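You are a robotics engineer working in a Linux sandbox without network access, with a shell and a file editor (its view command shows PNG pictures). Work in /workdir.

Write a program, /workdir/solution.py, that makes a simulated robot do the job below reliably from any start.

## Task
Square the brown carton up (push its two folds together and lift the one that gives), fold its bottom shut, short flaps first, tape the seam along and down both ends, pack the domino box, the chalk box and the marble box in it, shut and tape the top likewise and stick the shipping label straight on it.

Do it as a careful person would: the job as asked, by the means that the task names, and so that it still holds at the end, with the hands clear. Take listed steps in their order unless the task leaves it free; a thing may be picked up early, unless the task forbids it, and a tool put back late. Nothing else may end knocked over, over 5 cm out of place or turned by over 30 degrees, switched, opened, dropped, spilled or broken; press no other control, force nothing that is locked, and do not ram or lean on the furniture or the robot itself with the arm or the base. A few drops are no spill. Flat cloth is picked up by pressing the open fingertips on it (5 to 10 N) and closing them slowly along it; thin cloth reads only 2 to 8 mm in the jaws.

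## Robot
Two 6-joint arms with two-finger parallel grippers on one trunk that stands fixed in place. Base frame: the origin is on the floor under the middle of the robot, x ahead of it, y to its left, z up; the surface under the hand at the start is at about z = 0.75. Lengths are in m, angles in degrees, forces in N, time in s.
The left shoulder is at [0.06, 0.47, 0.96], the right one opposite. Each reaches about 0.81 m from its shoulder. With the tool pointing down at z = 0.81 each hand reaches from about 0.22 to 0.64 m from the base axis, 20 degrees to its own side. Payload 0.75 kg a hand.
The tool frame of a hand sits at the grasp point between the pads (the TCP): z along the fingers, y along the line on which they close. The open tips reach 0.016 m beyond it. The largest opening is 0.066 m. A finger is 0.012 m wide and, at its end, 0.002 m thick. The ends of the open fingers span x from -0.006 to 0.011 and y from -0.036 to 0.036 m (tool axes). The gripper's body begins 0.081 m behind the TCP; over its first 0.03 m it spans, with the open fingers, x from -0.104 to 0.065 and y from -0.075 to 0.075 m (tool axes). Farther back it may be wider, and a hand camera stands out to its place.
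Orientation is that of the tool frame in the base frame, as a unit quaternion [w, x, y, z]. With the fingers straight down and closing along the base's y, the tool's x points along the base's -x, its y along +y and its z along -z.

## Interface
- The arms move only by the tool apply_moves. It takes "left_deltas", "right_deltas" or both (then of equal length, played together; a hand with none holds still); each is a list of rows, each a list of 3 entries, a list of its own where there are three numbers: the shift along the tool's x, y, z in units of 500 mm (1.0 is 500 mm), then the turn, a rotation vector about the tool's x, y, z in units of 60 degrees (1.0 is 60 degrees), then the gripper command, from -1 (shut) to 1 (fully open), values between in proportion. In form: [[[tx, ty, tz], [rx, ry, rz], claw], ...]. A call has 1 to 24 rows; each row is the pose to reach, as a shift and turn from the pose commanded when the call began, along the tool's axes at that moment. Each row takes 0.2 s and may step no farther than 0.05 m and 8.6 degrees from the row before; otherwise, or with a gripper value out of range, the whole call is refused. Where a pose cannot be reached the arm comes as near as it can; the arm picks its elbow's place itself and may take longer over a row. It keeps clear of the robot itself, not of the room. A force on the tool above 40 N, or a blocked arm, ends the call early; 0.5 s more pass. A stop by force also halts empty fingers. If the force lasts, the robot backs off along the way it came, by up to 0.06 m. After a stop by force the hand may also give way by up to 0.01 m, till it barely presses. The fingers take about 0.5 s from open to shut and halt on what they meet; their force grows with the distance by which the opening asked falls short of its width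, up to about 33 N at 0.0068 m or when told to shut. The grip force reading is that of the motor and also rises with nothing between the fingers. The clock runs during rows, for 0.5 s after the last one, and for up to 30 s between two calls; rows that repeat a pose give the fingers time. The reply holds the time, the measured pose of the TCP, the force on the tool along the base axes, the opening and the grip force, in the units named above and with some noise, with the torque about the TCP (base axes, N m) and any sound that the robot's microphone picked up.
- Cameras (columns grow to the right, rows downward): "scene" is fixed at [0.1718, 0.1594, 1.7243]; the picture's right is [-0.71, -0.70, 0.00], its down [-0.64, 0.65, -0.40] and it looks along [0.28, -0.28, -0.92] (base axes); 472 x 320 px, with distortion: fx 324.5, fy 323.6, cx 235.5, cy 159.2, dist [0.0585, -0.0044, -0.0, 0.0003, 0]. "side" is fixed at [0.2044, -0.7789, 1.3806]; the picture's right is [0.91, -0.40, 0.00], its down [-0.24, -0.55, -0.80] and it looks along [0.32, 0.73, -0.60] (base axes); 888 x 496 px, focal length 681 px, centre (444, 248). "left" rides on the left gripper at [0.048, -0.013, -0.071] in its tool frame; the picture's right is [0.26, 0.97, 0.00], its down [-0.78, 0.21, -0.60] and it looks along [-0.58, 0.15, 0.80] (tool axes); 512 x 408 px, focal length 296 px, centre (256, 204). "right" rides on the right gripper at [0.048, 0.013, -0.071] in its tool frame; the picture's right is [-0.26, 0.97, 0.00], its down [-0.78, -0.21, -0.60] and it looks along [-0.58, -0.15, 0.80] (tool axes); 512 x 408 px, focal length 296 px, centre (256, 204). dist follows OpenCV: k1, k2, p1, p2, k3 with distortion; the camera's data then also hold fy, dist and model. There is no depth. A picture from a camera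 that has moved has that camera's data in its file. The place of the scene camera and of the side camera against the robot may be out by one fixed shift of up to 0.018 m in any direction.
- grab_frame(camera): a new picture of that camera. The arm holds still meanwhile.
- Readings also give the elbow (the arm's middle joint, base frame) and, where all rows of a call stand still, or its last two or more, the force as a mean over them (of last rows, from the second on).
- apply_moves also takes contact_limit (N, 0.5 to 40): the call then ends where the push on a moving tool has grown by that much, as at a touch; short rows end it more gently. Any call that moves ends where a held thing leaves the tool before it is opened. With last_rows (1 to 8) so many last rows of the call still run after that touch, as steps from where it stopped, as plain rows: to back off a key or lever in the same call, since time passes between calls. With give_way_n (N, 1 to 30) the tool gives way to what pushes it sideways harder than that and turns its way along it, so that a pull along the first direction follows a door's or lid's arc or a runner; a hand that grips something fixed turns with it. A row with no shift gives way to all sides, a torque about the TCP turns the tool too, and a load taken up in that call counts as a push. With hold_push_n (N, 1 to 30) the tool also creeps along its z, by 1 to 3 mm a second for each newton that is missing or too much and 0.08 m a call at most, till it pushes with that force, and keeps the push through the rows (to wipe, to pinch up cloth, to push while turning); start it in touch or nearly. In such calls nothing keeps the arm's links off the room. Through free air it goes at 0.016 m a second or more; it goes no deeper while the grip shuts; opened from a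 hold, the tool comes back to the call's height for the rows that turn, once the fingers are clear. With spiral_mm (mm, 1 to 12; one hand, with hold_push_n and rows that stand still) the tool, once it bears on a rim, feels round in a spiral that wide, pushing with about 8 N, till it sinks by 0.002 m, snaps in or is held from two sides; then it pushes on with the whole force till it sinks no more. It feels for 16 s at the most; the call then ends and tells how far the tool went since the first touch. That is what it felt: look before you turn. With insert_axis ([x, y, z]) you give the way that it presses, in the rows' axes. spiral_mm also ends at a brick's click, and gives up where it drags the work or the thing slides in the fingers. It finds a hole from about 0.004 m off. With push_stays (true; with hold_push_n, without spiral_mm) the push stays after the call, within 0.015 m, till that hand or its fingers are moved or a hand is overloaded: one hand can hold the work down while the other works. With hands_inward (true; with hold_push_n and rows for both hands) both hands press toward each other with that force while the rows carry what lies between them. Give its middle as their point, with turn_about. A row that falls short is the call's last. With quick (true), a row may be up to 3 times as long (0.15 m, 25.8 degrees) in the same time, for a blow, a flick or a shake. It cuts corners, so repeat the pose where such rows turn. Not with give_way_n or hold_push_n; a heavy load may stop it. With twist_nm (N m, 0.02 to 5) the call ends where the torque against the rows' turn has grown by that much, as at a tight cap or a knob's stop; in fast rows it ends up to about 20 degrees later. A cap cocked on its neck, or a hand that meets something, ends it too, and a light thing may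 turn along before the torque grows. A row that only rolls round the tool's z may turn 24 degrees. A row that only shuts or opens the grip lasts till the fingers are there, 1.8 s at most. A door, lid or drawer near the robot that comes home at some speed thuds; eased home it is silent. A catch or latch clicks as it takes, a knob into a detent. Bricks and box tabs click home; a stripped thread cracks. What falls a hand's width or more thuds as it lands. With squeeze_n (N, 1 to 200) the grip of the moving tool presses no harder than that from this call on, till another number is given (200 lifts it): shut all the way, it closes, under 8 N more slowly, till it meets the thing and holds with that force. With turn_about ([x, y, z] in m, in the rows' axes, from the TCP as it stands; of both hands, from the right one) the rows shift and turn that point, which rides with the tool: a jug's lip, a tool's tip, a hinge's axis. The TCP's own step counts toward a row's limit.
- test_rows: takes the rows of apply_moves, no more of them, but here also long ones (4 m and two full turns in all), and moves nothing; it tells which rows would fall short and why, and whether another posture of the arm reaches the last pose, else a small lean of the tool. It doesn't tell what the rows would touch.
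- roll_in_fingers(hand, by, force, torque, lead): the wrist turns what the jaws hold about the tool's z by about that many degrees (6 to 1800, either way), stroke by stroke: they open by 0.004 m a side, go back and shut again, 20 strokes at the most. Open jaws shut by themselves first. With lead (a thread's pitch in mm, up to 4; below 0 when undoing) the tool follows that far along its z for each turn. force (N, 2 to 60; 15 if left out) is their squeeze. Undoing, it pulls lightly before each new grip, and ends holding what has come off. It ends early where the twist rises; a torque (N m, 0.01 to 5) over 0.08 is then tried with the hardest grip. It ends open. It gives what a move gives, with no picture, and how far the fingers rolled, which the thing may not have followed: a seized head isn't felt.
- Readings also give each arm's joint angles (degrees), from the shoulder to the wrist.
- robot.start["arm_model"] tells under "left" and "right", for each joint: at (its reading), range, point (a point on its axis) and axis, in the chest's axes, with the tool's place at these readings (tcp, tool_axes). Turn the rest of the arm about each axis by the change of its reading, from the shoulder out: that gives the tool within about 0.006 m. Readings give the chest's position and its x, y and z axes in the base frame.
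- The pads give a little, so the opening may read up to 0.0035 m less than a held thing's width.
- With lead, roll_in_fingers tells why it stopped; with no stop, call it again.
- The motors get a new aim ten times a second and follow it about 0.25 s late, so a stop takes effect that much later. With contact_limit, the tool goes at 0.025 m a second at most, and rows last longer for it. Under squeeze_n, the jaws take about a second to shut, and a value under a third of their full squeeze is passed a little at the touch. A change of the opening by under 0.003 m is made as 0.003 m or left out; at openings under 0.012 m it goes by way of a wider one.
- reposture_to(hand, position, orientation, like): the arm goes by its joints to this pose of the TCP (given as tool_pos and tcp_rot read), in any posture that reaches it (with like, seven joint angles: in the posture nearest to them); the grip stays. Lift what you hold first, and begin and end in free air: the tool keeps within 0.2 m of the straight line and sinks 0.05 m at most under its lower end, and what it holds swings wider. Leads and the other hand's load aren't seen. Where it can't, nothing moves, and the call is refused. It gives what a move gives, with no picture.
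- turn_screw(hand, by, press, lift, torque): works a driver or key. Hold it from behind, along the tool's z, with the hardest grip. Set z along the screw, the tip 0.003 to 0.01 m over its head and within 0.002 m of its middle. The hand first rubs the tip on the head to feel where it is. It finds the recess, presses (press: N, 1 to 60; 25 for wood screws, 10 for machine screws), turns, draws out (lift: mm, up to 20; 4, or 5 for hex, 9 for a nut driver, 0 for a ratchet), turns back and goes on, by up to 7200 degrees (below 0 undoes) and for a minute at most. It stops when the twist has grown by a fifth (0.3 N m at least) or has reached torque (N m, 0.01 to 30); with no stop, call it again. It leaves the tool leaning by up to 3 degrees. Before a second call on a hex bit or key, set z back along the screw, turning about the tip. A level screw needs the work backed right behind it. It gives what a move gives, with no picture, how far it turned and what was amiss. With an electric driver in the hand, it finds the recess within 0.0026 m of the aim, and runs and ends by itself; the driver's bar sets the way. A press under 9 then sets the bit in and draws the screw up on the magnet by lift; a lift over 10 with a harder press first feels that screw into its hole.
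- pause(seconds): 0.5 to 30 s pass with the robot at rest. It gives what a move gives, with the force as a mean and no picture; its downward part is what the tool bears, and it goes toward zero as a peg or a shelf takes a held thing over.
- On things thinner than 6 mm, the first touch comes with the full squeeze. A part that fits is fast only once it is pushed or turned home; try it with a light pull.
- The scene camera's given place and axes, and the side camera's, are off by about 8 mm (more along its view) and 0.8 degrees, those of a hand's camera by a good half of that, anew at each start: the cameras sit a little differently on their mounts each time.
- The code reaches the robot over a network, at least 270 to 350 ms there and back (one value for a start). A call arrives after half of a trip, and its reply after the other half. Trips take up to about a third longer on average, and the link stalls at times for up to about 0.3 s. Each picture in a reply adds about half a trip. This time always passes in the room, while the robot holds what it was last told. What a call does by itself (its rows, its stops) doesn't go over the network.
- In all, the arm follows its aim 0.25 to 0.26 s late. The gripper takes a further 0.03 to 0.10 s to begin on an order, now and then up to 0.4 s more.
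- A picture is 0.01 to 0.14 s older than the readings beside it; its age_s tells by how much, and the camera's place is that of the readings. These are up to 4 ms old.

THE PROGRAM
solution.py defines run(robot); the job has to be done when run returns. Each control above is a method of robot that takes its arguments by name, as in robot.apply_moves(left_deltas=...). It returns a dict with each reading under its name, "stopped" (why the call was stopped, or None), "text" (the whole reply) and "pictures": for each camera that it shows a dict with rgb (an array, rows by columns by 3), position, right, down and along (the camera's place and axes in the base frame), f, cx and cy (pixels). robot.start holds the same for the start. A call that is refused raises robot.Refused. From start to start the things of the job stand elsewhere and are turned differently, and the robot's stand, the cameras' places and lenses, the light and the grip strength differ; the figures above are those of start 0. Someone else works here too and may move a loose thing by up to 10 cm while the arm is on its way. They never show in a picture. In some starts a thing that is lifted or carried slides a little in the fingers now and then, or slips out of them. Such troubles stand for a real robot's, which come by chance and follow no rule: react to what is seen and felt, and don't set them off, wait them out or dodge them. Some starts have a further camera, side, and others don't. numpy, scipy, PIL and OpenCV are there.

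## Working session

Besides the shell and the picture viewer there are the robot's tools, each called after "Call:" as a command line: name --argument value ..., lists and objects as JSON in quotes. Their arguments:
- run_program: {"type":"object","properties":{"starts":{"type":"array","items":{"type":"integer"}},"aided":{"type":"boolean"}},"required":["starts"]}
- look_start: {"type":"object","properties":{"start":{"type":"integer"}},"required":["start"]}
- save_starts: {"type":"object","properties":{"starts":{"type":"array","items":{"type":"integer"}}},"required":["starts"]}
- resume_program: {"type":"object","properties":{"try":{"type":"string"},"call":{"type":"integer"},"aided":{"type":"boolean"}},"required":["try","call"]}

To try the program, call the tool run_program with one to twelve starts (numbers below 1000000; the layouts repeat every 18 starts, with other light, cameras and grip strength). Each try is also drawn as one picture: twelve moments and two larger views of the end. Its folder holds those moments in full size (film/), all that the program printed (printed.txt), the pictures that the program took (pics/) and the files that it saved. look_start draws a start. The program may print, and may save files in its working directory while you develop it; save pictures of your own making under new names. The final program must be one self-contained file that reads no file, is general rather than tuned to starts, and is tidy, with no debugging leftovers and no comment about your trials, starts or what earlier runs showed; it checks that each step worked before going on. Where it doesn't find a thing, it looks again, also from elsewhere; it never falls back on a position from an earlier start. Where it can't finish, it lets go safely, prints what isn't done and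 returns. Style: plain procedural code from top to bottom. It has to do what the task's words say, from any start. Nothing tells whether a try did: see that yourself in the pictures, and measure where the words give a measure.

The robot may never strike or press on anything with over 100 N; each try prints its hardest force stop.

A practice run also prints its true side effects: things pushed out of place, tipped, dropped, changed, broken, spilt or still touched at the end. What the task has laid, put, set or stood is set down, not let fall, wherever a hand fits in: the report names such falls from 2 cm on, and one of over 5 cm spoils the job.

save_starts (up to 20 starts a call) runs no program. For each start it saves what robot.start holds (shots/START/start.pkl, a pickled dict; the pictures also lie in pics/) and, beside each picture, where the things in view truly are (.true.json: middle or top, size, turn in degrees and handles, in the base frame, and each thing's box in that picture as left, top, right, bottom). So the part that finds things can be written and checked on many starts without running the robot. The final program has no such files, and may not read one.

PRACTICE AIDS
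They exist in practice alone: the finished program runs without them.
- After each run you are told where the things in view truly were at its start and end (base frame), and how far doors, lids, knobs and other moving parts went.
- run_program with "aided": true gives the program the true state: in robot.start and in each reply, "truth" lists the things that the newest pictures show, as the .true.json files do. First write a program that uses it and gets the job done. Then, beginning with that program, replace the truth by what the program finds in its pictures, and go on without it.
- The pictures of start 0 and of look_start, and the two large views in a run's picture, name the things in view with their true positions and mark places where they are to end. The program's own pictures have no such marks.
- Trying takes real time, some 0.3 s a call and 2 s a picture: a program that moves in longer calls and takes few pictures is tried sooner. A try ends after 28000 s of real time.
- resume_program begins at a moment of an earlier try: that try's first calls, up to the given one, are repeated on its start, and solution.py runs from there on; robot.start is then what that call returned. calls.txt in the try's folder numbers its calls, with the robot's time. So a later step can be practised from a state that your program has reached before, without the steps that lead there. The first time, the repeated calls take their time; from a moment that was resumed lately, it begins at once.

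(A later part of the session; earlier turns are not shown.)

View /workdir/v/a.png

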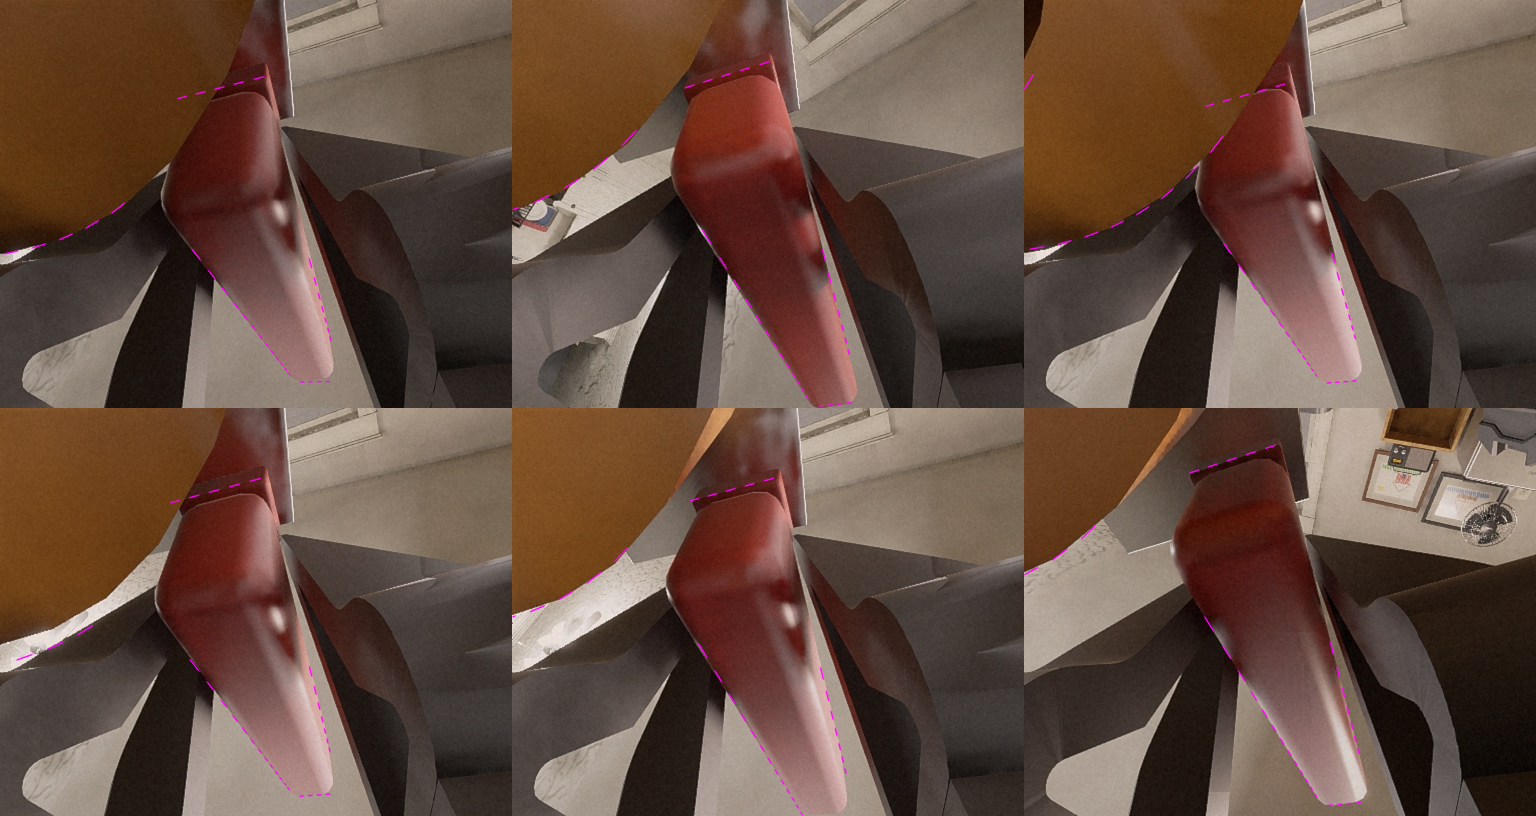

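```bash
cd /workdir && wc -l src/*.py
```

```text
   377 src/a_base.py
   166 src/b_calib.py
   180 src/c_room.py
   202 src/d_vision.py
    97 src/e_things.py
   153 src/f_look.py
   230 src/g_square.py
   139 src/h_turn.py
   162 src/i_fold.py
   211 src/j_tape.py
   152 src/k_pack.py
   114 src/l_label.py
    21 src/y_job.py
    29 src/z_run.py
  2233 total
```

```bash
cd /workdir && cat src/j_tape.py
```

```text
# ---------------------------------------------------------------- taping

GRIP = np.array([-0.085, -0.0255, 0.019])       # where the lying gun is gripped
NOSE = np.array([0.104, -0.067, 0])             # the corner on which it is tipped up
GUN_MIDDLE = np.array([-0.01, -0.017, 0.029])
GUN_WAY = np.array([(-10, -12, 115, 90, 55, 130), (-5, -12, 115, 90, 20, 90), (0, -12, 90, 45, 16, 45), (0, -12, 74, 0, 16, 0),
                    (0, -12, 106, 0, -16, 0), (0, -12, 95, -85, -40, 88.0)])        # turns the wrist over, the gun on edge
GUN_LEAN = 12       # the hand leans on the handle so that its camera sees the handle's end
GUN_EDGES = np.concatenate([        # what that camera sees of the held gun: the roll, the handle and its foot
    ring_edges((0.0017, 0.0029, 0.052), 0.0554, 14, 165, 240), ring_edges((0.0017, 0.0029, 0.052), 0.039, 8, 165, 230),
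    ring_edges((0.0017, 0.0029, 0.048), 0.0382, 7, 165, 225),
    line_edges((-0.075, -0.0141, 0.04), (-0.188, -0.0141, 0.04), piece=0.009),
    line_edges((-0.1, -0.0352, 0.03), (-0.175, -0.0352, 0.03), piece=0.011),
    line_edges((-0.1906, -0.0175, 0.0415), (-0.1906, -0.0335, 0.0415), piece=0.004),
    line_edges((-0.0568, -0.0135, 0.012), (-0.0568, -0.0355, 0.012), piece=0.005)])
END, TOP = LONG + CARD + 0.012, HIGH + 0.014       # the roller's middle on an end wall and on the top


def gun_axes(tilt, t):
    """The axes of the upright gun whose nose points down and by `tilt` toward t, the way that it tapes."""
    return axes_zx(np.cross(Z, t), t * sind(tilt) - Z * cosd(tilt))


def gun_in_hand(x):
    """The gun's place in the right hand when its handle is shifted by x[:3] and turned by x[3:] in the jaws."""
    R = turn(x[3:]) @ np.diag([1.0, -1, -1])
    return x[:3] - R @ GRIP, R


def hold_gun(x):
    """Note how the gun sits in the right hand."""
    p, R = gun_in_hand(x)
    S['right'].update(held=(p, R), point=p + R @ ROLLER, load=p + SHAPES['gun'][0][::3, 0] @ R.T)


def see_gun(aside=0.0):
    """See how the hanging gun has slid and swung in the jaws. The roller is then led `aside` to the left of its line."""
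    def model(x):
        at, axes = gun_in_hand(x)
        return moved((GUN_EDGES, []), p + R @ at, R @ axes)

    check(gap('right') > 0.015, 'the gun has slipped out of the hand')
    shot = dict(still_picture('right'), masks=[])
    p, R = shot['tool']
    fits = [refine([shot], model, (slide, -0.0005, deep, -1.5, GUN_LEAN - swung, 0), (0.0004, 0.0001, 0.0003, 0.2, 0.3, 0.15),
                   blurs=(4, 2.5, 1.6, 1)) for slide, deep, swung in product((-0.001, 0.004, 0.01, 0.017), (-0.002, 0.001), (0, 3, 6))]
    x = max(fits, key=lambda fit: fit[2])[0]
    hold_gun(np.array([x[0], 0, x[2] + 0.004 - aside, 0, x[4], 0]))


def with_gun(spot, point, axes):
    """The right hand's pose that brings a spot of the gun to a point."""
    p, R = S['right']['held']
    return (*placed(point, axes @ R.T, p + R @ spot), -1.0)


def tipping(x, roll, swing):
    """The right hand's poses from the gun lying at x to the gun in the air. It is too heavy to be lifted level."""
    flat, t = about_z(x[YAW]), heading(x[YAW] + 180 - swing)
    first, last, nose = flat @ turn(X * roll), gun_axes(-62, t), x[:3] + flat @ NOSE
    poses = [with_gun(GRIP, x[:3] + flat @ GRIP, first)]
    for _, axes in between((nose, first), (nose, last), 16):
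        poses.append(with_gun(NOSE, nose + Z * 0.01 * np.sqrt(1 - axes[2, 2] ** 2), axes))
    return poses + between(poses[-1], with_gun(NOSE, nose + Z * 0.15, gun_axes(-72, t)), 6)


def take_gun():
    """Pick the gun up and bring it over the table's far side. Gives where it lay and how it was taken."""
    def poses_of(option):
        poses = tipping(S['things']['gun'], *option)
        return [backed(poses[0], 0.1, 0.05)] + poses[::2]

    gripped = np.r_[np.zeros(4), GUN_LEAN, 0]
    options = [(abs(roll) / 20 + abs(swing - 30) / 60, (roll, swing)) for roll in (0, 6, 11) for swing in (0, 15, 30, 45, 60)]
    for _ in range(4):
        S['right']['held'] = gun_in_hand(gripped)
        option = reach_for('gun', 'right', lambda: options, poses_of)
        move(right=poses_of(option)[0])
        x = S['things'].pop('gun')
        poses = tipping(x, *option)
        move(right=(*poses[0][:2], claw(0.05)), step=0.02, hold=1)
        set_grip('right', -1, hold=4, squeeze_n=200)
        hold_gun(gripped)
        if 0.015 < gap('right') < 0.028 and carry('right', poses[1:17]):
            S['right']['weight'] = Z * 4.5, S['right']['held'][1] @ (GUN_MIDDLE - GRIP)
            if carry('right', poses[17:]):
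                way = [S['right']['aim'], *(GUN_WAY if S['right']['aim'][4] > 0 else GUN_WAY[-1:])]
                swing_joints('right', way[1:])
                return x, option, way
        empty('right')
        set_grip('right', claw(0.05))
        move(right=backed(aim('right'), 0.08, 0.05))
        S['things']['gun'] = x
        find('gun')
    raise Failed('the gun cannot be picked up')


def put_gun_back(x, option, way):
    swing_joints('right', way[::-1])
    poses = tipping(x, *option)[::-1]
    follow(right=poses[:7])
    empty('right')
    follow(right=poses[7:], hold=1)
    set_grip('right', claw(0.05), hold=3)
    S['things']['gun'] = x
    move(right=backed(poses[-1], 0.1, 0.05))


def rolling(near, up, tilt, push=0 * Z, twist=0):
    """The right hand's pose with the gun's roller at this place from the carton's middle.

    A push across the gun prises the jaws apart, so the hand has to be turned on by `twist` to make it."""
    middle, t, w = seam()
    p, R, grip = with_gun(ROLLER, middle + t * near + Z * up, gun_axes(tilt, t))
    return p, turn(w * twist) @ R, grip, push


def start_tape():
    """Press the roller on the far end and roll it up. The tape takes only over the seam's line; False if it is not heard to."""
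    t = seam()[1]
    swing_joints('right', [inverse('right', *rolling(-END - 0.025, 0.13, 10)[:2], near=GUN_WAY[-1])])
    for aside in (0, -0.008, 0.008):
        see_gun(aside)
        move(right=rolling(-END - 0.014, -0.005, 14), step=0.02, hold=1)
        S['heard'] = ''
        move(right=rolling(-END, -0.005, 14, t * 8), step=0.003, hold=2)
        move(right=rolling(-END, TOP - 0.012, 14, t * 8), step=0.006)
        S['heard'] = S['heard'].rpartition('snap')[2]
        if 'rip' in S['heard']:
            return True
        move(right=rolling(-END - 0.02, TOP, 14), step=0.006)
    return False


def cut_tape():
    """Roll down the near end and tip the gun till its blade cuts."""
    t = seam()[1]
    move(right=rolling(END + 0.008, TOP - 0.004, -54), step=0.004)
    move(right=rolling(END + 0.006, TOP - 0.026, -54), step=0.004)
    move(right=rolling(END, TOP - 0.026, -54, -t * 10), step=0.003)
    move(right=rolling(END, -0.008, -54, -t * 10), step=0.006, hold=1)
    S['heard'] = S['heard'].rpartition('rip')[2]
    for tilt in (-48, -42, -36, -30, -24):
        if 'snap' not in S['heard']:
            move(right=rolling(END, -0.008, tilt, -t * 9), step=0.006, hold=1)
    move(right=rolling(END + 0.03, 0, -30), step=0.006, hold=1)
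    move(right=rolling(END + 0.01, 0.12, -25))


def lay_tape():
    """Roll the tape up the far end, along the seam and down the near end. The left hand lets go once the tape holds."""
    _, t, w = seam()
    if start_tape():
        for target in (rolling(-END + 0.004, TOP + 0.006, 14, t * 6), rolling(-END + 0.034, TOP + 0.003, 12),
                       rolling(-END + 0.034, TOP, 8, -Z * 7)):
            move(right=target, step=0.004)
        move(right=rolling(-0.025, TOP, -20, -Z * 8), step=0.008)
    if 'rip' not in S['heard'] or 'snap' in S['heard']:
        return shift('right', Z * 0.1)
    lift_off('left', Z * 0.05 + w * 0.06 + t * 0.02)
    press('left', [pressing(0, 0.06, R) for R in from_left((9, 20, 32, -5), (49, 57))])
    move(right=rolling(0.06, TOP, -45, -Z * 9), step=0.008)
    move(right=rolling(END - 0.012, TOP, -56, -Z * 8), step=0.008, hold=1)
    cut_tape()
    lift_off('left', Z * 0.1 + w * 0.1)
    park('left')


def tape_shown(shots, points, normal):
    """How much deeper the colour is at points of the seam's line, on both its sides, than on the card beside them."""
    spots = points[:, None, None] + np.outer((-0.052, -0.044, -0.007, 0.007, 0.044, 0.052), seam()[2])[:, None]
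    best = np.full(len(points), -np.inf)
    for shot in shots:
        level, pixels = np.log(cv2.blur(shot['rgb'], (3, 3)).astype(np.float32) + 10), project(shot, spots[:, :, 0])
        depth = sample(level[..., 0] - level[..., 2], pixels)[..., 0]
        seen = sample(free_view(shot), pixels).min((1, 2)) * (unit(shot['p'] - points.mean(0)) @ normal > 0.25)
        best = np.maximum(best, np.where(seen > 0, depth[:, 2:4].min(1) - np.median(depth[:, [0, 1, 4, 5]], 1), -np.inf))
    return best


def taped():
    """Whether the tape lies on all of the seam and down both ends."""
    shots = see_carton()
    middle, t, w = seam()
    shown = []
    for hand, out in (('left', t), ('right', -t)):
        points = middle + out * (LONG + CARD) + np.outer((0.022, 0.03, 0.038), Z)
        shots.append(look(hand, np.vstack([points - w * 0.06, points + w * 0.06]), 0.25, 50, out))
        shown.append(tape_shown(shots, points, out))
    shown.append(tape_shown(shots, middle + Z * (HIGH + 0.002) + np.outer(np.linspace(-0.1, 0.1, 21), t), Z))
    return (np.concatenate(shown) > 0.12).all()


def close_end():
    """Fold the carton's upper end shut and tape it."""
    fold_short_flaps()
    fold_long_flaps()
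    for _ in range(4):
        if not S['left']['push'].any():
            hold_seam()
        see_carton(['right'])
        taken = take_gun()
        try:
            lay_tape()
        finally:
            put_gun_back(*taken)
        if not S['left']['push'].any() and taped():
            return
    raise Failed('the tape does not lie along all of the seam')
```

```bash
cd /workdir && cat src/a_base.py
```

```text
from itertools import groupby, product

import cv2
import numpy as np
from scipy.sparse.csgraph import dijkstra
from scipy.spatial.distance import cdist
from scipy.spatial.transform import Rotation

HANDS = ('left', 'right')
X, Y, Z = np.eye(3)
S = {}          # what is known: the robot, its last readings, its calibration, the things


class Failed(Exception):
    """A step of the job that could not be done."""


def check(condition, complaint):
    if not condition:
        raise Failed(complaint)


# ---------------------------------------------------------------- geometry

def sind(a):
    return np.sin(np.radians(a))


def cosd(a):
    return np.cos(np.radians(a))


def norm(v):
    return float(np.linalg.norm(v))


def unit(v):
    return np.asarray(v, float) / norm(v)


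def ramp(x, a, b):
    """Goes from 0 at a to 1 at b."""
    return np.clip((x - a) / (b - a), 0, 1)


def wrap(a, period=360):
    return (a + period / 2) % period - period / 2


def heading(a):
    return np.array([cosd(a), sind(a), 0.0])


def yaw_of(v):
    return float(np.degrees(np.arctan2(v[1], v[0])))


def turn(degrees):
    """Rotation matrix of a rotation vector in degrees."""
    return cv2.Rodrigues(np.radians(np.array(degrees, float)))[0]


def turn_of(R):
    return np.degrees(Rotation.from_matrix(R).as_rotvec())


def axes_zy(z, y):
    """Tool axes with the fingers along z, closing as near along y as can be."""
    z = unit(z)
    y = unit(y - z * np.dot(y, z))
    return np.column_stack([np.cross(y, z), y, z])


def axes_zx(z, x):
    z = unit(z)
    x = unit(x - z * np.dot(x, z))
    return np.column_stack([x, np.cross(z, x), z])


def placed(point, R, offset):
    """The tool pose that brings the tool's point `offset` to `point`."""
    return point - R @ np.asarray(offset, float), R


def shifted(target, by):
    """A pose with its grip, shifted and without any push."""
    return (target[0] + by, *target[1:3])


def backed(target, far, width=0.04):
    """A pose drawn back along the fingers, with these open."""
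    return target[0] - target[1][:, 2] * far, target[1], claw(width)


# ---------------------------------------------------------------- the arms

LIMITS = np.array([[-175, 175], [-104, 70], [2, 178], [-175, 175], [-105, 126], [-175, 175]], float)
STIFFNESS = np.array([3.7, 3.7, 3.7, 0.9, 1.7, 0.18])      # N m for a degree
UPPER, FORE, HAND, BEND = 0.30594, 0.3, 0.1997, 11.31
SIDE = {'left': -1, 'right': 1}
OTHER = {'left': 'right', 'right': 'left'}
TIP = 0.016


def about_z(a):
    c, s = cosd(a), sind(a)
    return np.array([[c, -s, 0], [s, c, 0], [0, 0, 1.0]])


def about_y(a):
    c, s = cosd(a), sind(a)
    return np.array([[c, 0, s], [0, 1.0, 0], [-s, 0, c]])


def shoulder(hand):
    return np.array([0.06, -SIDE[hand] * 0.47, 0.96])


def links(hand, q):
    """Elbow, wrist, TCP and tool axes at the joint angles q."""
    s = SIDE[hand]
    A = about_z(s * q[0])
    B = A @ about_y(q[1] + q[2])
    R = B @ about_z(s * q[3]) @ about_y(q[4]) @ about_z(s * q[5])
    elbow = shoulder(hand) + A @ about_y(q[1] + BEND)[:, 2] * UPPER
    wrist = elbow + B[:, 2] * FORE
    return elbow, wrist, wrist + R[:, 2] * HAND, R


def forward(hand, q):
    return links(hand, q)[2:]


def inverse(hand, p, R, near=None, margin=0.0):
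    """Joint angles for a tool pose, in the posture nearest to `near`; None if there are none."""
    s = SIDE[hand]
    d = p - R[:, 2] * HAND - shoulder(hand)
    reach = norm(d)
    if not 0.1 < reach < UPPER + FORE - 0.002 - margin * 0.002:
        return None
    azimuth = yaw_of(d)
    down = np.degrees(np.arccos(d[2] / reach))
    q2 = down - BEND - np.degrees(np.arccos((UPPER ** 2 + reach ** 2 - FORE ** 2) / (2 * UPPER * reach)))
    pitch = down + np.degrees(np.arccos((FORE ** 2 + reach ** 2 - UPPER ** 2) / (2 * FORE * reach)))
    W = (about_z(azimuth) @ about_y(pitch)).T @ R
    found = []
    for f in (1, -1):
        q = np.array([s * azimuth, q2, pitch - q2, s * yaw_of(f * W[:, 2]),
                      f * np.degrees(np.arccos(np.clip(W[2, 2], -1, 1))), s * yaw_of([-f * W[2, 0], f * W[2, 1]])])
        if (q >= LIMITS[:, 0] + margin).all() and (q <= LIMITS[:, 1] - margin).all():
            found.append(q)
    near = np.array([30, 0, 90, 0, 90, 0]) if near is None else near
    return min(found, key=lambda q: np.abs(q - near).sum()) if found else None


def read_pose(hand):
    w, x, y, z = S['read'][hand + '_tcp_rot']
    return np.array(S['read'][hand + '_tool_pos']), Rotation.from_quat([x, y, z, w]).as_matrix()


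def read_joints(hand):
    coarse = np.delete(S['read'][hand + '_joint angles'], 2)
    fine = inverse(hand, *read_pose(hand), near=coarse)
    return coarse if fine is None or np.abs(fine - coarse).max() > 0.5 else fine


def joints(hand):
    """The true joint angles: the readings plus their calibrated offsets."""
    return read_joints(hand) + S[hand]['offset']


def pose(hand):
    return forward(hand, joints(hand))


def aim(hand):
    """What the hand was last told: position, axes, grip and push."""
    return (*forward(hand, S[hand]['aim']), S[hand]['grip'], S[hand]['push'])


def gap(hand):
    return S['read'][hand + '_finger_gap']


def claw(width):
    return float(np.clip(2 * width / 0.066 - 1, -1, 1))


def call(name, **arguments):
    reply = getattr(S['robot'], name)(**arguments)
    if 'time' in reply:
        S['read'] = reply
        S['heard'] += ''.join(line for line in reply['text'].split('\n') if line.startswith('heard'))
    return reply


def trailing(hand, q, way):
    """How far the soft joints stay behind their command when they move in the senses `way`."""
    elbow, wrist, tcp, _ = links(hand, q)
    out = heading(SIDE[hand] * q[0])
    load = 9.81 * np.dot(0.85 * elbow + 0.99 * wrist + 0.36 * tcp - 2.2 * shoulder(hand), out)
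    friction = np.array([0.17, 0.1 + 0.16 * load, 0.32, 0.23, 0.29, 0.23]) * S[hand]['friction']
    return friction * way + np.array([0, -0.06 - 0.17 * load, -0.5, 0.05, 0.12, 0])


def yielding(hand, q, forces):
    """How far the soft joints give way where the hand exerts forces: a list of (force, its point in tool axes)."""
    elbow, wrist, tcp, R = links(hand, q)
    s = SIDE[hand]
    across, fore = about_z(s * q[0])[:, 1], unit(wrist - elbow)
    axes = np.array([s * Z, across, across, s * fore, turn(fore * s * q[3]) @ across, s * R[:, 2]])
    origins = np.array([shoulder(hand), shoulder(hand), elbow, wrist, wrist, wrist])
    return sum((axes * np.cross(tcp + R @ point - origins, force)).sum(1) for force, point in forces) / STIFFNESS


def reposture(hand, q, command):
    """Have the robot take an arm to the joint angles q, at which its tool reads as `command`."""
    call('reposture_to', hand=hand, position=command[0].tolist(), like=np.insert(q - S[hand]['offset'], 2, 0).tolist(),
         orientation=np.roll(Rotation.from_matrix(command[1]).as_quat(), 1).tolist())
    S[hand].update(command=command, aim=q, way=np.zeros(6), push=np.zeros(3))


def sync(hand):
    """Command the pose where the arm stands, so that the commanded pose is known exactly."""
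    try:
        reposture(hand, joints(hand), read_pose(hand))
    except S['robot'].Refused:
        S[hand].update(command=read_pose(hand), aim=joints(hand), way=np.zeros(6), push=np.zeros(3))


def rows_of(hand, commands):
    p0, R0 = S[hand]['command']
    return [[(R0.T @ (p - p0) / 0.5).tolist(), (turn_of(R0.T @ R) / 60).tolist(), float(g)] for p, R, g in commands]


def empty(hand):
    """Note that a hand holds nothing and pushes with its fingertips."""
    S[hand].update(point=np.array([0, 0, TIP]), weight=(np.zeros(3), np.zeros(3)), load=None)


def idle(hand):
    return S[hand]['load'] is None and not S[hand]['push'].any()


def play(tracks, **options):
    """Run lists of (true joint angles, grip, push) for one or both arms. False if the robot stopped early."""
    commands = {hand: [] for hand in tracks}
    last = {hand: S[hand]['command'] for hand in tracks}
    for hand in tracks:
        S[hand]['aim'] = joints(hand)
    for k in range(max(len(track) for track in tracks.values())):
        goal, parts = {}, 1
        for hand, track in tracks.items():
            q, grip, push = track[min(k, len(track) - 1)]
            arm = S[hand]
            arm['way'] = np.clip(arm['way'] + (q - arm['aim']) / 0.25, -1, 1)
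            arm.update(aim=q, grip=grip, push=push)
            given = yielding(hand, q, [(push, arm['point']), arm['weight']])
            p, R = forward(hand, q - arm['offset'] + trailing(hand, q, arm['way']) + given)
            goal[hand] = p, turn_of(last[hand][1].T @ R)
            parts = max(parts, int(norm(p - last[hand][0]) / 0.049) + 1, int(norm(goal[hand][1]) / 8.4) + 1)
        for hand, (p, spin) in goal.items():
            p0, R0 = last[hand]
            commands[hand] += [(p0 + (p - p0) * i / parts, R0 @ turn(spin * i / parts), S[hand]['grip'])
                               for i in range(1, parts + 1)]
            last[hand] = commands[hand][-1][:2]
    for k in range(0, len(commands[hand]), 24):
        reply = call('apply_moves', **{h + '_deltas': rows_of(h, c[k:k + 24]) for h, c in commands.items()}, **options)
        for hand in tracks:
            S[hand]['command'] = commands[hand][k:k + 24][-1][:2]
        if reply['stopped'] or 'out of reach' in reply['text']:
            pressing = {h: [(S[h]['aim'], S[h]['grip'], S[h]['push'])] for h in HANDS if h not in tracks and S[h]['push'].any()}
            for hand in HANDS:
                sync(hand)
            if pressing:
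                play(pressing)
            return False
    return True


def track_of(hand, poses):
    """Joint angles, grip and push along a list of (position, axes[, grip[, push]])."""
    q, grip, track = S[hand]['aim'], S[hand]['grip'], []
    for target in poses:
        q, before = inverse(hand, target[0], target[1], near=q), q
        if q is None or (track and np.abs(q - before).max() > 60):
            raise Failed(f'the {hand} hand cannot reach {np.round(target[0], 3)}')
        grip = target[2] if len(target) > 2 else grip
        track.append((q, grip, target[3] if len(target) > 3 else np.zeros(3)))
    return track


def follow(hold=0, left=None, right=None, **options):
    """Move along lists of poses, one for each row."""
    lists = {hand: poses for hand, poses in zip(HANDS, (left, right)) if poses}
    return play({hand: track_of(hand, poses + poses[-1:] * hold) for hand, poses in lists.items()}, **options)


def between(a, b, count):
    """Poses from a to b. The grip is b's from the first; a push grows or fades on the way."""
    spin = turn_of(a[1].T @ b[1])
    pushes = [end[3] if len(end) > 3 else np.zeros(3) for end in (a, b)]
    return [(a[0] + (b[0] - a[0]) * f, a[1] @ turn(spin * f), *b[2:3],
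             *([pushes[0] + (pushes[1] - pushes[0]) * f] if len(b) > 2 else [])) for f in np.arange(1, count + 1) / count]


def rows_needed(a, b, step):
    return int(max(norm(b[0] - a[0]) / step, norm(turn_of(a[1].T @ b[1])) / min(7, step * 250))) + 1


def move(left=None, right=None, step=0.035, **options):
    """Move one or both tools in a straight line to (position, axes[, grip])."""
    goals = {hand: goal for hand, goal in zip(HANDS, (left, right)) if goal is not None}
    count = max(rows_needed(aim(hand), goal, step) for hand, goal in goals.items())
    return follow(**{hand: between(aim(hand), goal, count) for hand, goal in goals.items()}, **options)


def shift(hand, by, push=None, **options):
    p, R, grip, _ = aim(hand)
    return move(**{hand: (p + by, R, grip, np.zeros(3) if push is None else push)}, **options)


def sweep(poses_at, a, b, step, **options):
    """Move along the poses that a function gives by hand, for values from a to b."""
    poses = [poses_at(value) for value in np.linspace(a, b, int(abs(b - a) / step + 0.99) + 1)[1:]]
    return follow(**{hand: [both[hand] for both in poses] for hand in poses[0]}, **options)


def move_exactly(step=0.004, **goals):
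    """Move to poses in free air and make up for what the arms fall short. Gives that extra way by hand."""
    extra = {hand: np.zeros(3) for hand in goals}
    for _ in range(3):
        move(**{hand: shifted(goal, extra[hand]) for hand, goal in goals.items()}, step=step, hold=1)
        misses = {hand: goal[0] - pose(hand)[0] for hand, goal in goals.items()}
        if max(map(norm, misses.values())) < 0.0012:
            break
        extra = {hand: np.clip(extra[hand] + 0.7 * misses[hand], -0.006, 0.006) for hand in goals}
    return extra


def set_grip(hand, grip, hold=2, **options):
    return play({hand: [(S[hand]['aim'], grip, S[hand]['push'])] * (1 + hold)}, **options)


def joint_track(hand, way, grip, step):
    """Rows that lead by the joints through a list of joint angles."""
    track, grip = [], S[hand]['grip'] if grip is None else grip
    for a, b in zip([S[hand]['aim'], *way], way):
        poses = [forward(hand, q) for q in np.linspace(a, b, 11)]
        count = 10 * max(max(norm(m[0] - n[0]) / step, norm(turn_of(m[1].T @ n[1])) / (190 * step))
                         for m, n in zip(poses, poses[1:]))
        count = int(max(count, np.abs(b - a).max() / 12)) + 1
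        track += [(q, grip, np.zeros(3)) for q in np.linspace(a, b, count + 1)[1:]]
    return track


def swing_joints(hand, way, grip=None, step=0.04):
    """Move by the joints through a list of joint angles. Rows cannot turn the wrist over, so the robot does that."""
    for flipped, part in groupby(way, lambda q: q[4] < 0):
        part = list(part)
        if flipped != (S[hand]['aim'][4] < 0):
            try:
                reposture(hand, part[0], forward(hand, part[0] - S[hand]['offset']))
            except S['robot'].Refused:
                return False
        if not play({hand: joint_track(hand, part, grip, step)}):
            return False
    return True


def carry(hand, poses):
    """Move along poses with something in the hand, going on after a stop. False if it has been lost."""
    for _ in range(3):
        if follow(**{hand: poses}, hold=1) or gap(hand) < 0.001:
            break
        poses = poses[int(np.argmin([rows_needed(aim(hand), target, 0.004) for target in poses])):]
    return gap(hand) >= 0.001
```

```bash
cd /workdir && cat dev/full.py; echo ------; diff <(cat dev/full.py) dev/e67.py; echo -----; cat dev/q5.py; echo ----; cat dev/q6.py; cat dev/u.py
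```

```text
def logged(name,text=lambda r,*a:''):
    f=globals()[name]
    def g(*a,**k):
        r=f(*a,**k)
        try: t=text(r,*a)
        except Exception as e: t=repr(e)
        if t is not None: open('log.txt','a').write('%d %s %s\n'%(DBG['n'],name,t))
        return r
    globals()[name]=g
def cstate(*a): return '%s %s %s'%(np.round(S['things']['carton'][:3]*1000).astype(int),np.round(S['things']['carton'][3:11]).astype(int),ctext())
def marked(name):
    def t(*a):
        k=DBG.setdefault('count',{}); k[name]=k.get(name,0)+1
        if 'DRY' not in globals(): mark('%s%d'%(name,k[name]))
        return cstate()
    logged(name,t)
def lab(*a):
    l=DBG['now'].get('shipping label'); m,t,w=seam(); c=ctruth()
    if c: m=c[0]+c[1]@A(-.075*cosd(c[2]),0,.075*sind(c[2])+.0015)
    return l and (np.round(A(t,w,Z)@(l['centre']-m)*1000),l['yaw'],l['tilt'],l['foot_top_z'],ctext()[:30])
for n in 'survey square_up stand_on_flaps fold_short_flaps fold_long_flaps take_gun put_gun_back close_end turn_over pack stand_carton'.split(): marked(n)
logged('see_gun',lambda *a:'%s piv %.1f %s'%(np.round(S['right']['point']*1000,1),np.degrees(np.arcsin(S['right']['held'][1][2,0])),gtext()))
logged('start_tape',lambda r:'%s %s'%(r,gtext())); logged('tape_shown',lambda r,*a:np.round(r*100).astype(int).tolist() if np.isfinite(r).all() else np.round(r,2))
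logged('taped',lambda r:r); logged('open_carton',cstate); logged('folds_give',lambda r,x,plan,most:(r,plan[1],most)); logged('overbend',cstate); logged('see_label',lambda r,*a:(r,lab()))
logged('still_there',lambda r,*a:None if r else a[0]); logged('set_box',lambda r,*a:a[:2])
def stages(first=0):
    for name,step in STEPS[first:]:
        globals()[step.__name__]()
    for h in HANDS: park(h)
    print('DONE')
logged('slide_flat',lambda r,g:'%s %s'%(np.round(g[:4],3),cstate()))
------
32a33,69
> def strain(): return np.array(S['read']['right_torque']) @ seam()[2]
> def go(tag,*a,**k):
>     S['heard']=''; move(right=rolling(*a),**k); print(tag,'T%.2f'%(strain()-DBG.get('t0',0)),'g%.1f'%(gap('right')*1000),S['heard'],gtext()); return S['heard']
> def part():
>     see_carton(['right']); taken=take_gun()
>     _,t,w=seam()
>     swing_joints('right', [inverse('right', *rolling(-END - 0.025, 0.13, 10)[:2], near=GUN_WAY[-1])])
>     see_gun(); mark('gun')
>     go('free',-END - 0.014, -0.005, 14, step=0.02, hold=1); DBG['t0']=strain()
>     for f in (6,11,16,20):
>         go('press%d'%f,-END, -0.002, 14, t * 5,f, step=0.003, hold=2)
>         if 'rip' in go('roll',-END, 0.03, 14, t * 5,f, step=0.005, hold=1).rpartition('snap')[2]: break
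>     else: return
>     go('wall',-END,TOP-.015,14,t*5,f,step=.006,hold=1)
>     go('corner',-END,TOP+.01,14,t*3,4,step=.005,hold=1)
>     go('high',-END+.006,TOP+.03,14,step=.005,hold=1)
>     go('over',-END+.034,TOP+.025,12,step=.004)
>     go('over2',-END+.036,TOP+.006,10,step=.004)
>     go('down',-END+.036,TOP,8,-Z*7,step=.004)
>     go('top',-.025,TOP,-20,-Z*8,step=.008)
>     lift_off('left', Z * 0.05 + w * 0.06 + t * 0.02)
>     press('left', [pressing(0, 0.06, R) for R in from_left((9, 20, 32, -5), (49, 57))])
>     mark('half'); see_gun()
>     go('top',0.06, TOP, -45, -Z * 9, step=0.008)
>     go('top',END - 0.012, TOP, -56, -Z * 8, step=0.008, hold=1)
>     go('c1',END + 0.008, TOP - 0.004, -54, step=0.004)
>     go('c2',END + 0.006, TOP - 0.026, -54, step=0.004)
>     go('c3',END, TOP - 0.026, -54, -t * 5,-6, step=0.003)
>     go('c4',END, -0.008, -54, -t * 5,-6, step=0.006, hold=1)
>     for tilt in (-48, -42, -36, -30, -24):
>         if 'snap' in go('cut%d'%tilt,END, -0.008, tilt, -t * 5,-6, step=0.006, hold=1): break
>     go('off',END + 0.03, 0, -30, step=0.006, hold=1)
>     go('up',END + 0.01, 0.12, -25)
>     lift_off('left', Z * 0.1 + w * 0.1); park('left')
>     put_gun_back(*taken); print(taped())
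> def run(robot):
>     resume(robot,'087_start%d'%START,'fold_long_flaps1'); DBG['quiet']=True; guarded(part)
-----
exec(open('/workdir/dev/u.py').read())
import re
def gtruth(s):
    g=s['truth'].get('red tape gun')
    if not g: return None
    p,R=s['tool']; d=unit(np.array(g['centre'])-g['handles'][0]); z=unit(R[:,2]-d*(d@R[:,2])); a=turn(z*10.3)@d; b=np.cross(-z,a)
    G=np.column_stack([a,b,-z]); r=np.array(g['centre'])+a*.037+b*.009+z*.029+G@ROLLER
    return np.degrees(np.arcsin(a@R[:,2])),np.degrees(np.arcsin(a@R[:,1])),R.T@(r-p)*1000
out=[]
for d in sorted(glob.glob('runs/0[89][0129]_start24')):
    if not os.path.exists(d+'/log.txt'): continue
    for l in open(d+'/log.txt'):
        if ' see_gun ' in l:
            n=int(l.split()[0]); s=pickle.load(open(f'{d}/shot_{n:03d}.pkl','rb')); t=gtruth(s)
            if t: s.pop('free',None); out.append(dict(s,masks=[],run=d[5:],t=t,truth=None,old=l.split(' G ')[0].split('see_gun')[1]))
pickle.dump(out,open('dev/gunshots.pkl','wb')); print(len(out))
for s in out: print(s['run'],s['n'],np.round(s['t'][0]),np.round(s['t'][2]),s['old'])
----
exec(open('/workdir/dev/u.py').read())
import time
G=pickle.load(open('dev/gunshots.pkl','rb'))
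ims=[]
for i,shot in enumerate(G):
    p,R=shot['tool']
    def model(x):
        at, axes = gun_in_hand(x); return moved((GUN_EDGES, []), p + R @ at, R @ axes)
    t0=time.time()
    fits = [refine([shot], model, (slide, -0.0005, deep, -1.5, GUN_LEAN - swung, 0), (0.0004, 0.0001, 0.0003, 0.2, 0.3, 0.15),
                   blurs=(4, 2.5, 1.6, 1)) for slide, deep, swung in product((-0.001, 0.006, 0.014), (-0.002, 0.001), (0,3,6,9))]
    x,m,tot=max(fits,key=lambda f:f[2])
    print(shot['run'],shot['n'],'true %.0f %.0f'%(shot['t'][0],shot['t'][2][0]),'fit %.1f'%-x[4],np.round(x[:3]*1000,1),np.round(x[[3,5]],1),'%.2f %.0f'%(m,tot),'%.1fs'%(time.time()-t0))
    if i in (0,2,7,8,9,10): ims.append(draw(shot,[model(x)],mask=False))
save(ims,3)
import os,sys
for f in sorted(os.listdir('/workdir/src')):
    if f.endswith('.py') and f[0]!='z': exec(open('/workdir/src/'+f).read())
import pickle,glob
np.set_printoptions(precision=4, suppress=True, linewidth=170)
def A(*v): return np.array(v,float)
def shots_of(run): return [pickle.load(open(f,'rb')) for f in sorted(glob.glob(f'/workdir/runs/{run}/shot_*.pkl'))]
def state(run,name):
    a,b=pickle.load(open(f'/workdir/runs/{run}/state_{name}.pkl','rb')); S.update(a); return b
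def rect(s,O,a,b,na,nb,res):
    i,j=np.meshgrid(np.arange(na),np.arange(nb)); m=project(s,O+i[...,None]*res*a+j[...,None]*res*b).astype(np.float32)
    return cv2.remap(s['rgb'],m[...,0],m[...,1],cv2.INTER_CUBIC)
def save(ims,cols=None,name='a'):
    cols=cols or len(ims); H=max(i.shape[0] for i in ims); W=max(i.shape[1] for i in ims); M=np.zeros(((len(ims)+cols-1)//cols*H,cols*W,3),np.uint8)
    for k,i in enumerate(ims):
        if i.ndim==2: i=np.dstack([i]*3)
        M[k//cols*H:k//cols*H+i.shape[0],k%cols*W:k%cols*W+i.shape[1]]=i
    cv2.imwrite(f'/workdir/v/{name}.png',M[:,:,::-1])
import json
def layout(k):
    T={}
    for f in sorted(glob.glob(f'/workdir/shots/{k}/pics/*.true.json')):
        for t in json.load(open(f))['things']: T.setdefault(t['name'],t)
    return T
def draw(shot,shapes,others=(),scale=1.0,mask=True):
    im=shot['rgb'].copy()
    if mask: im[free_view(shot)==0]//=2
    im=cv2.resize(im,None,fx=scale,fy=scale,interpolation=cv2.INTER_CUBIC)
    for sh,col in zip(shapes,[(255,0,255),(0,255,255),(255,255,0),(0,0,255)]*5):
        for a,b in (project(shot,sh[0][in_sight(shot,sh,others)])+.5)*scale-.5:
            if max(abs(a).max(),abs(b).max())<3000: cv2.line(im,tuple((a*16).astype(int)),tuple(((a+(b-a)*.5)*16).astype(int)),col,1,cv2.LINE_AA,4)
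    return im
def finger_masks(s):
    p,R=s['tool']; f=FINGER+[0,s['gap']/2,0]; return [p+f@R.T,p+(f*[1,-1,1])@R.T]
```

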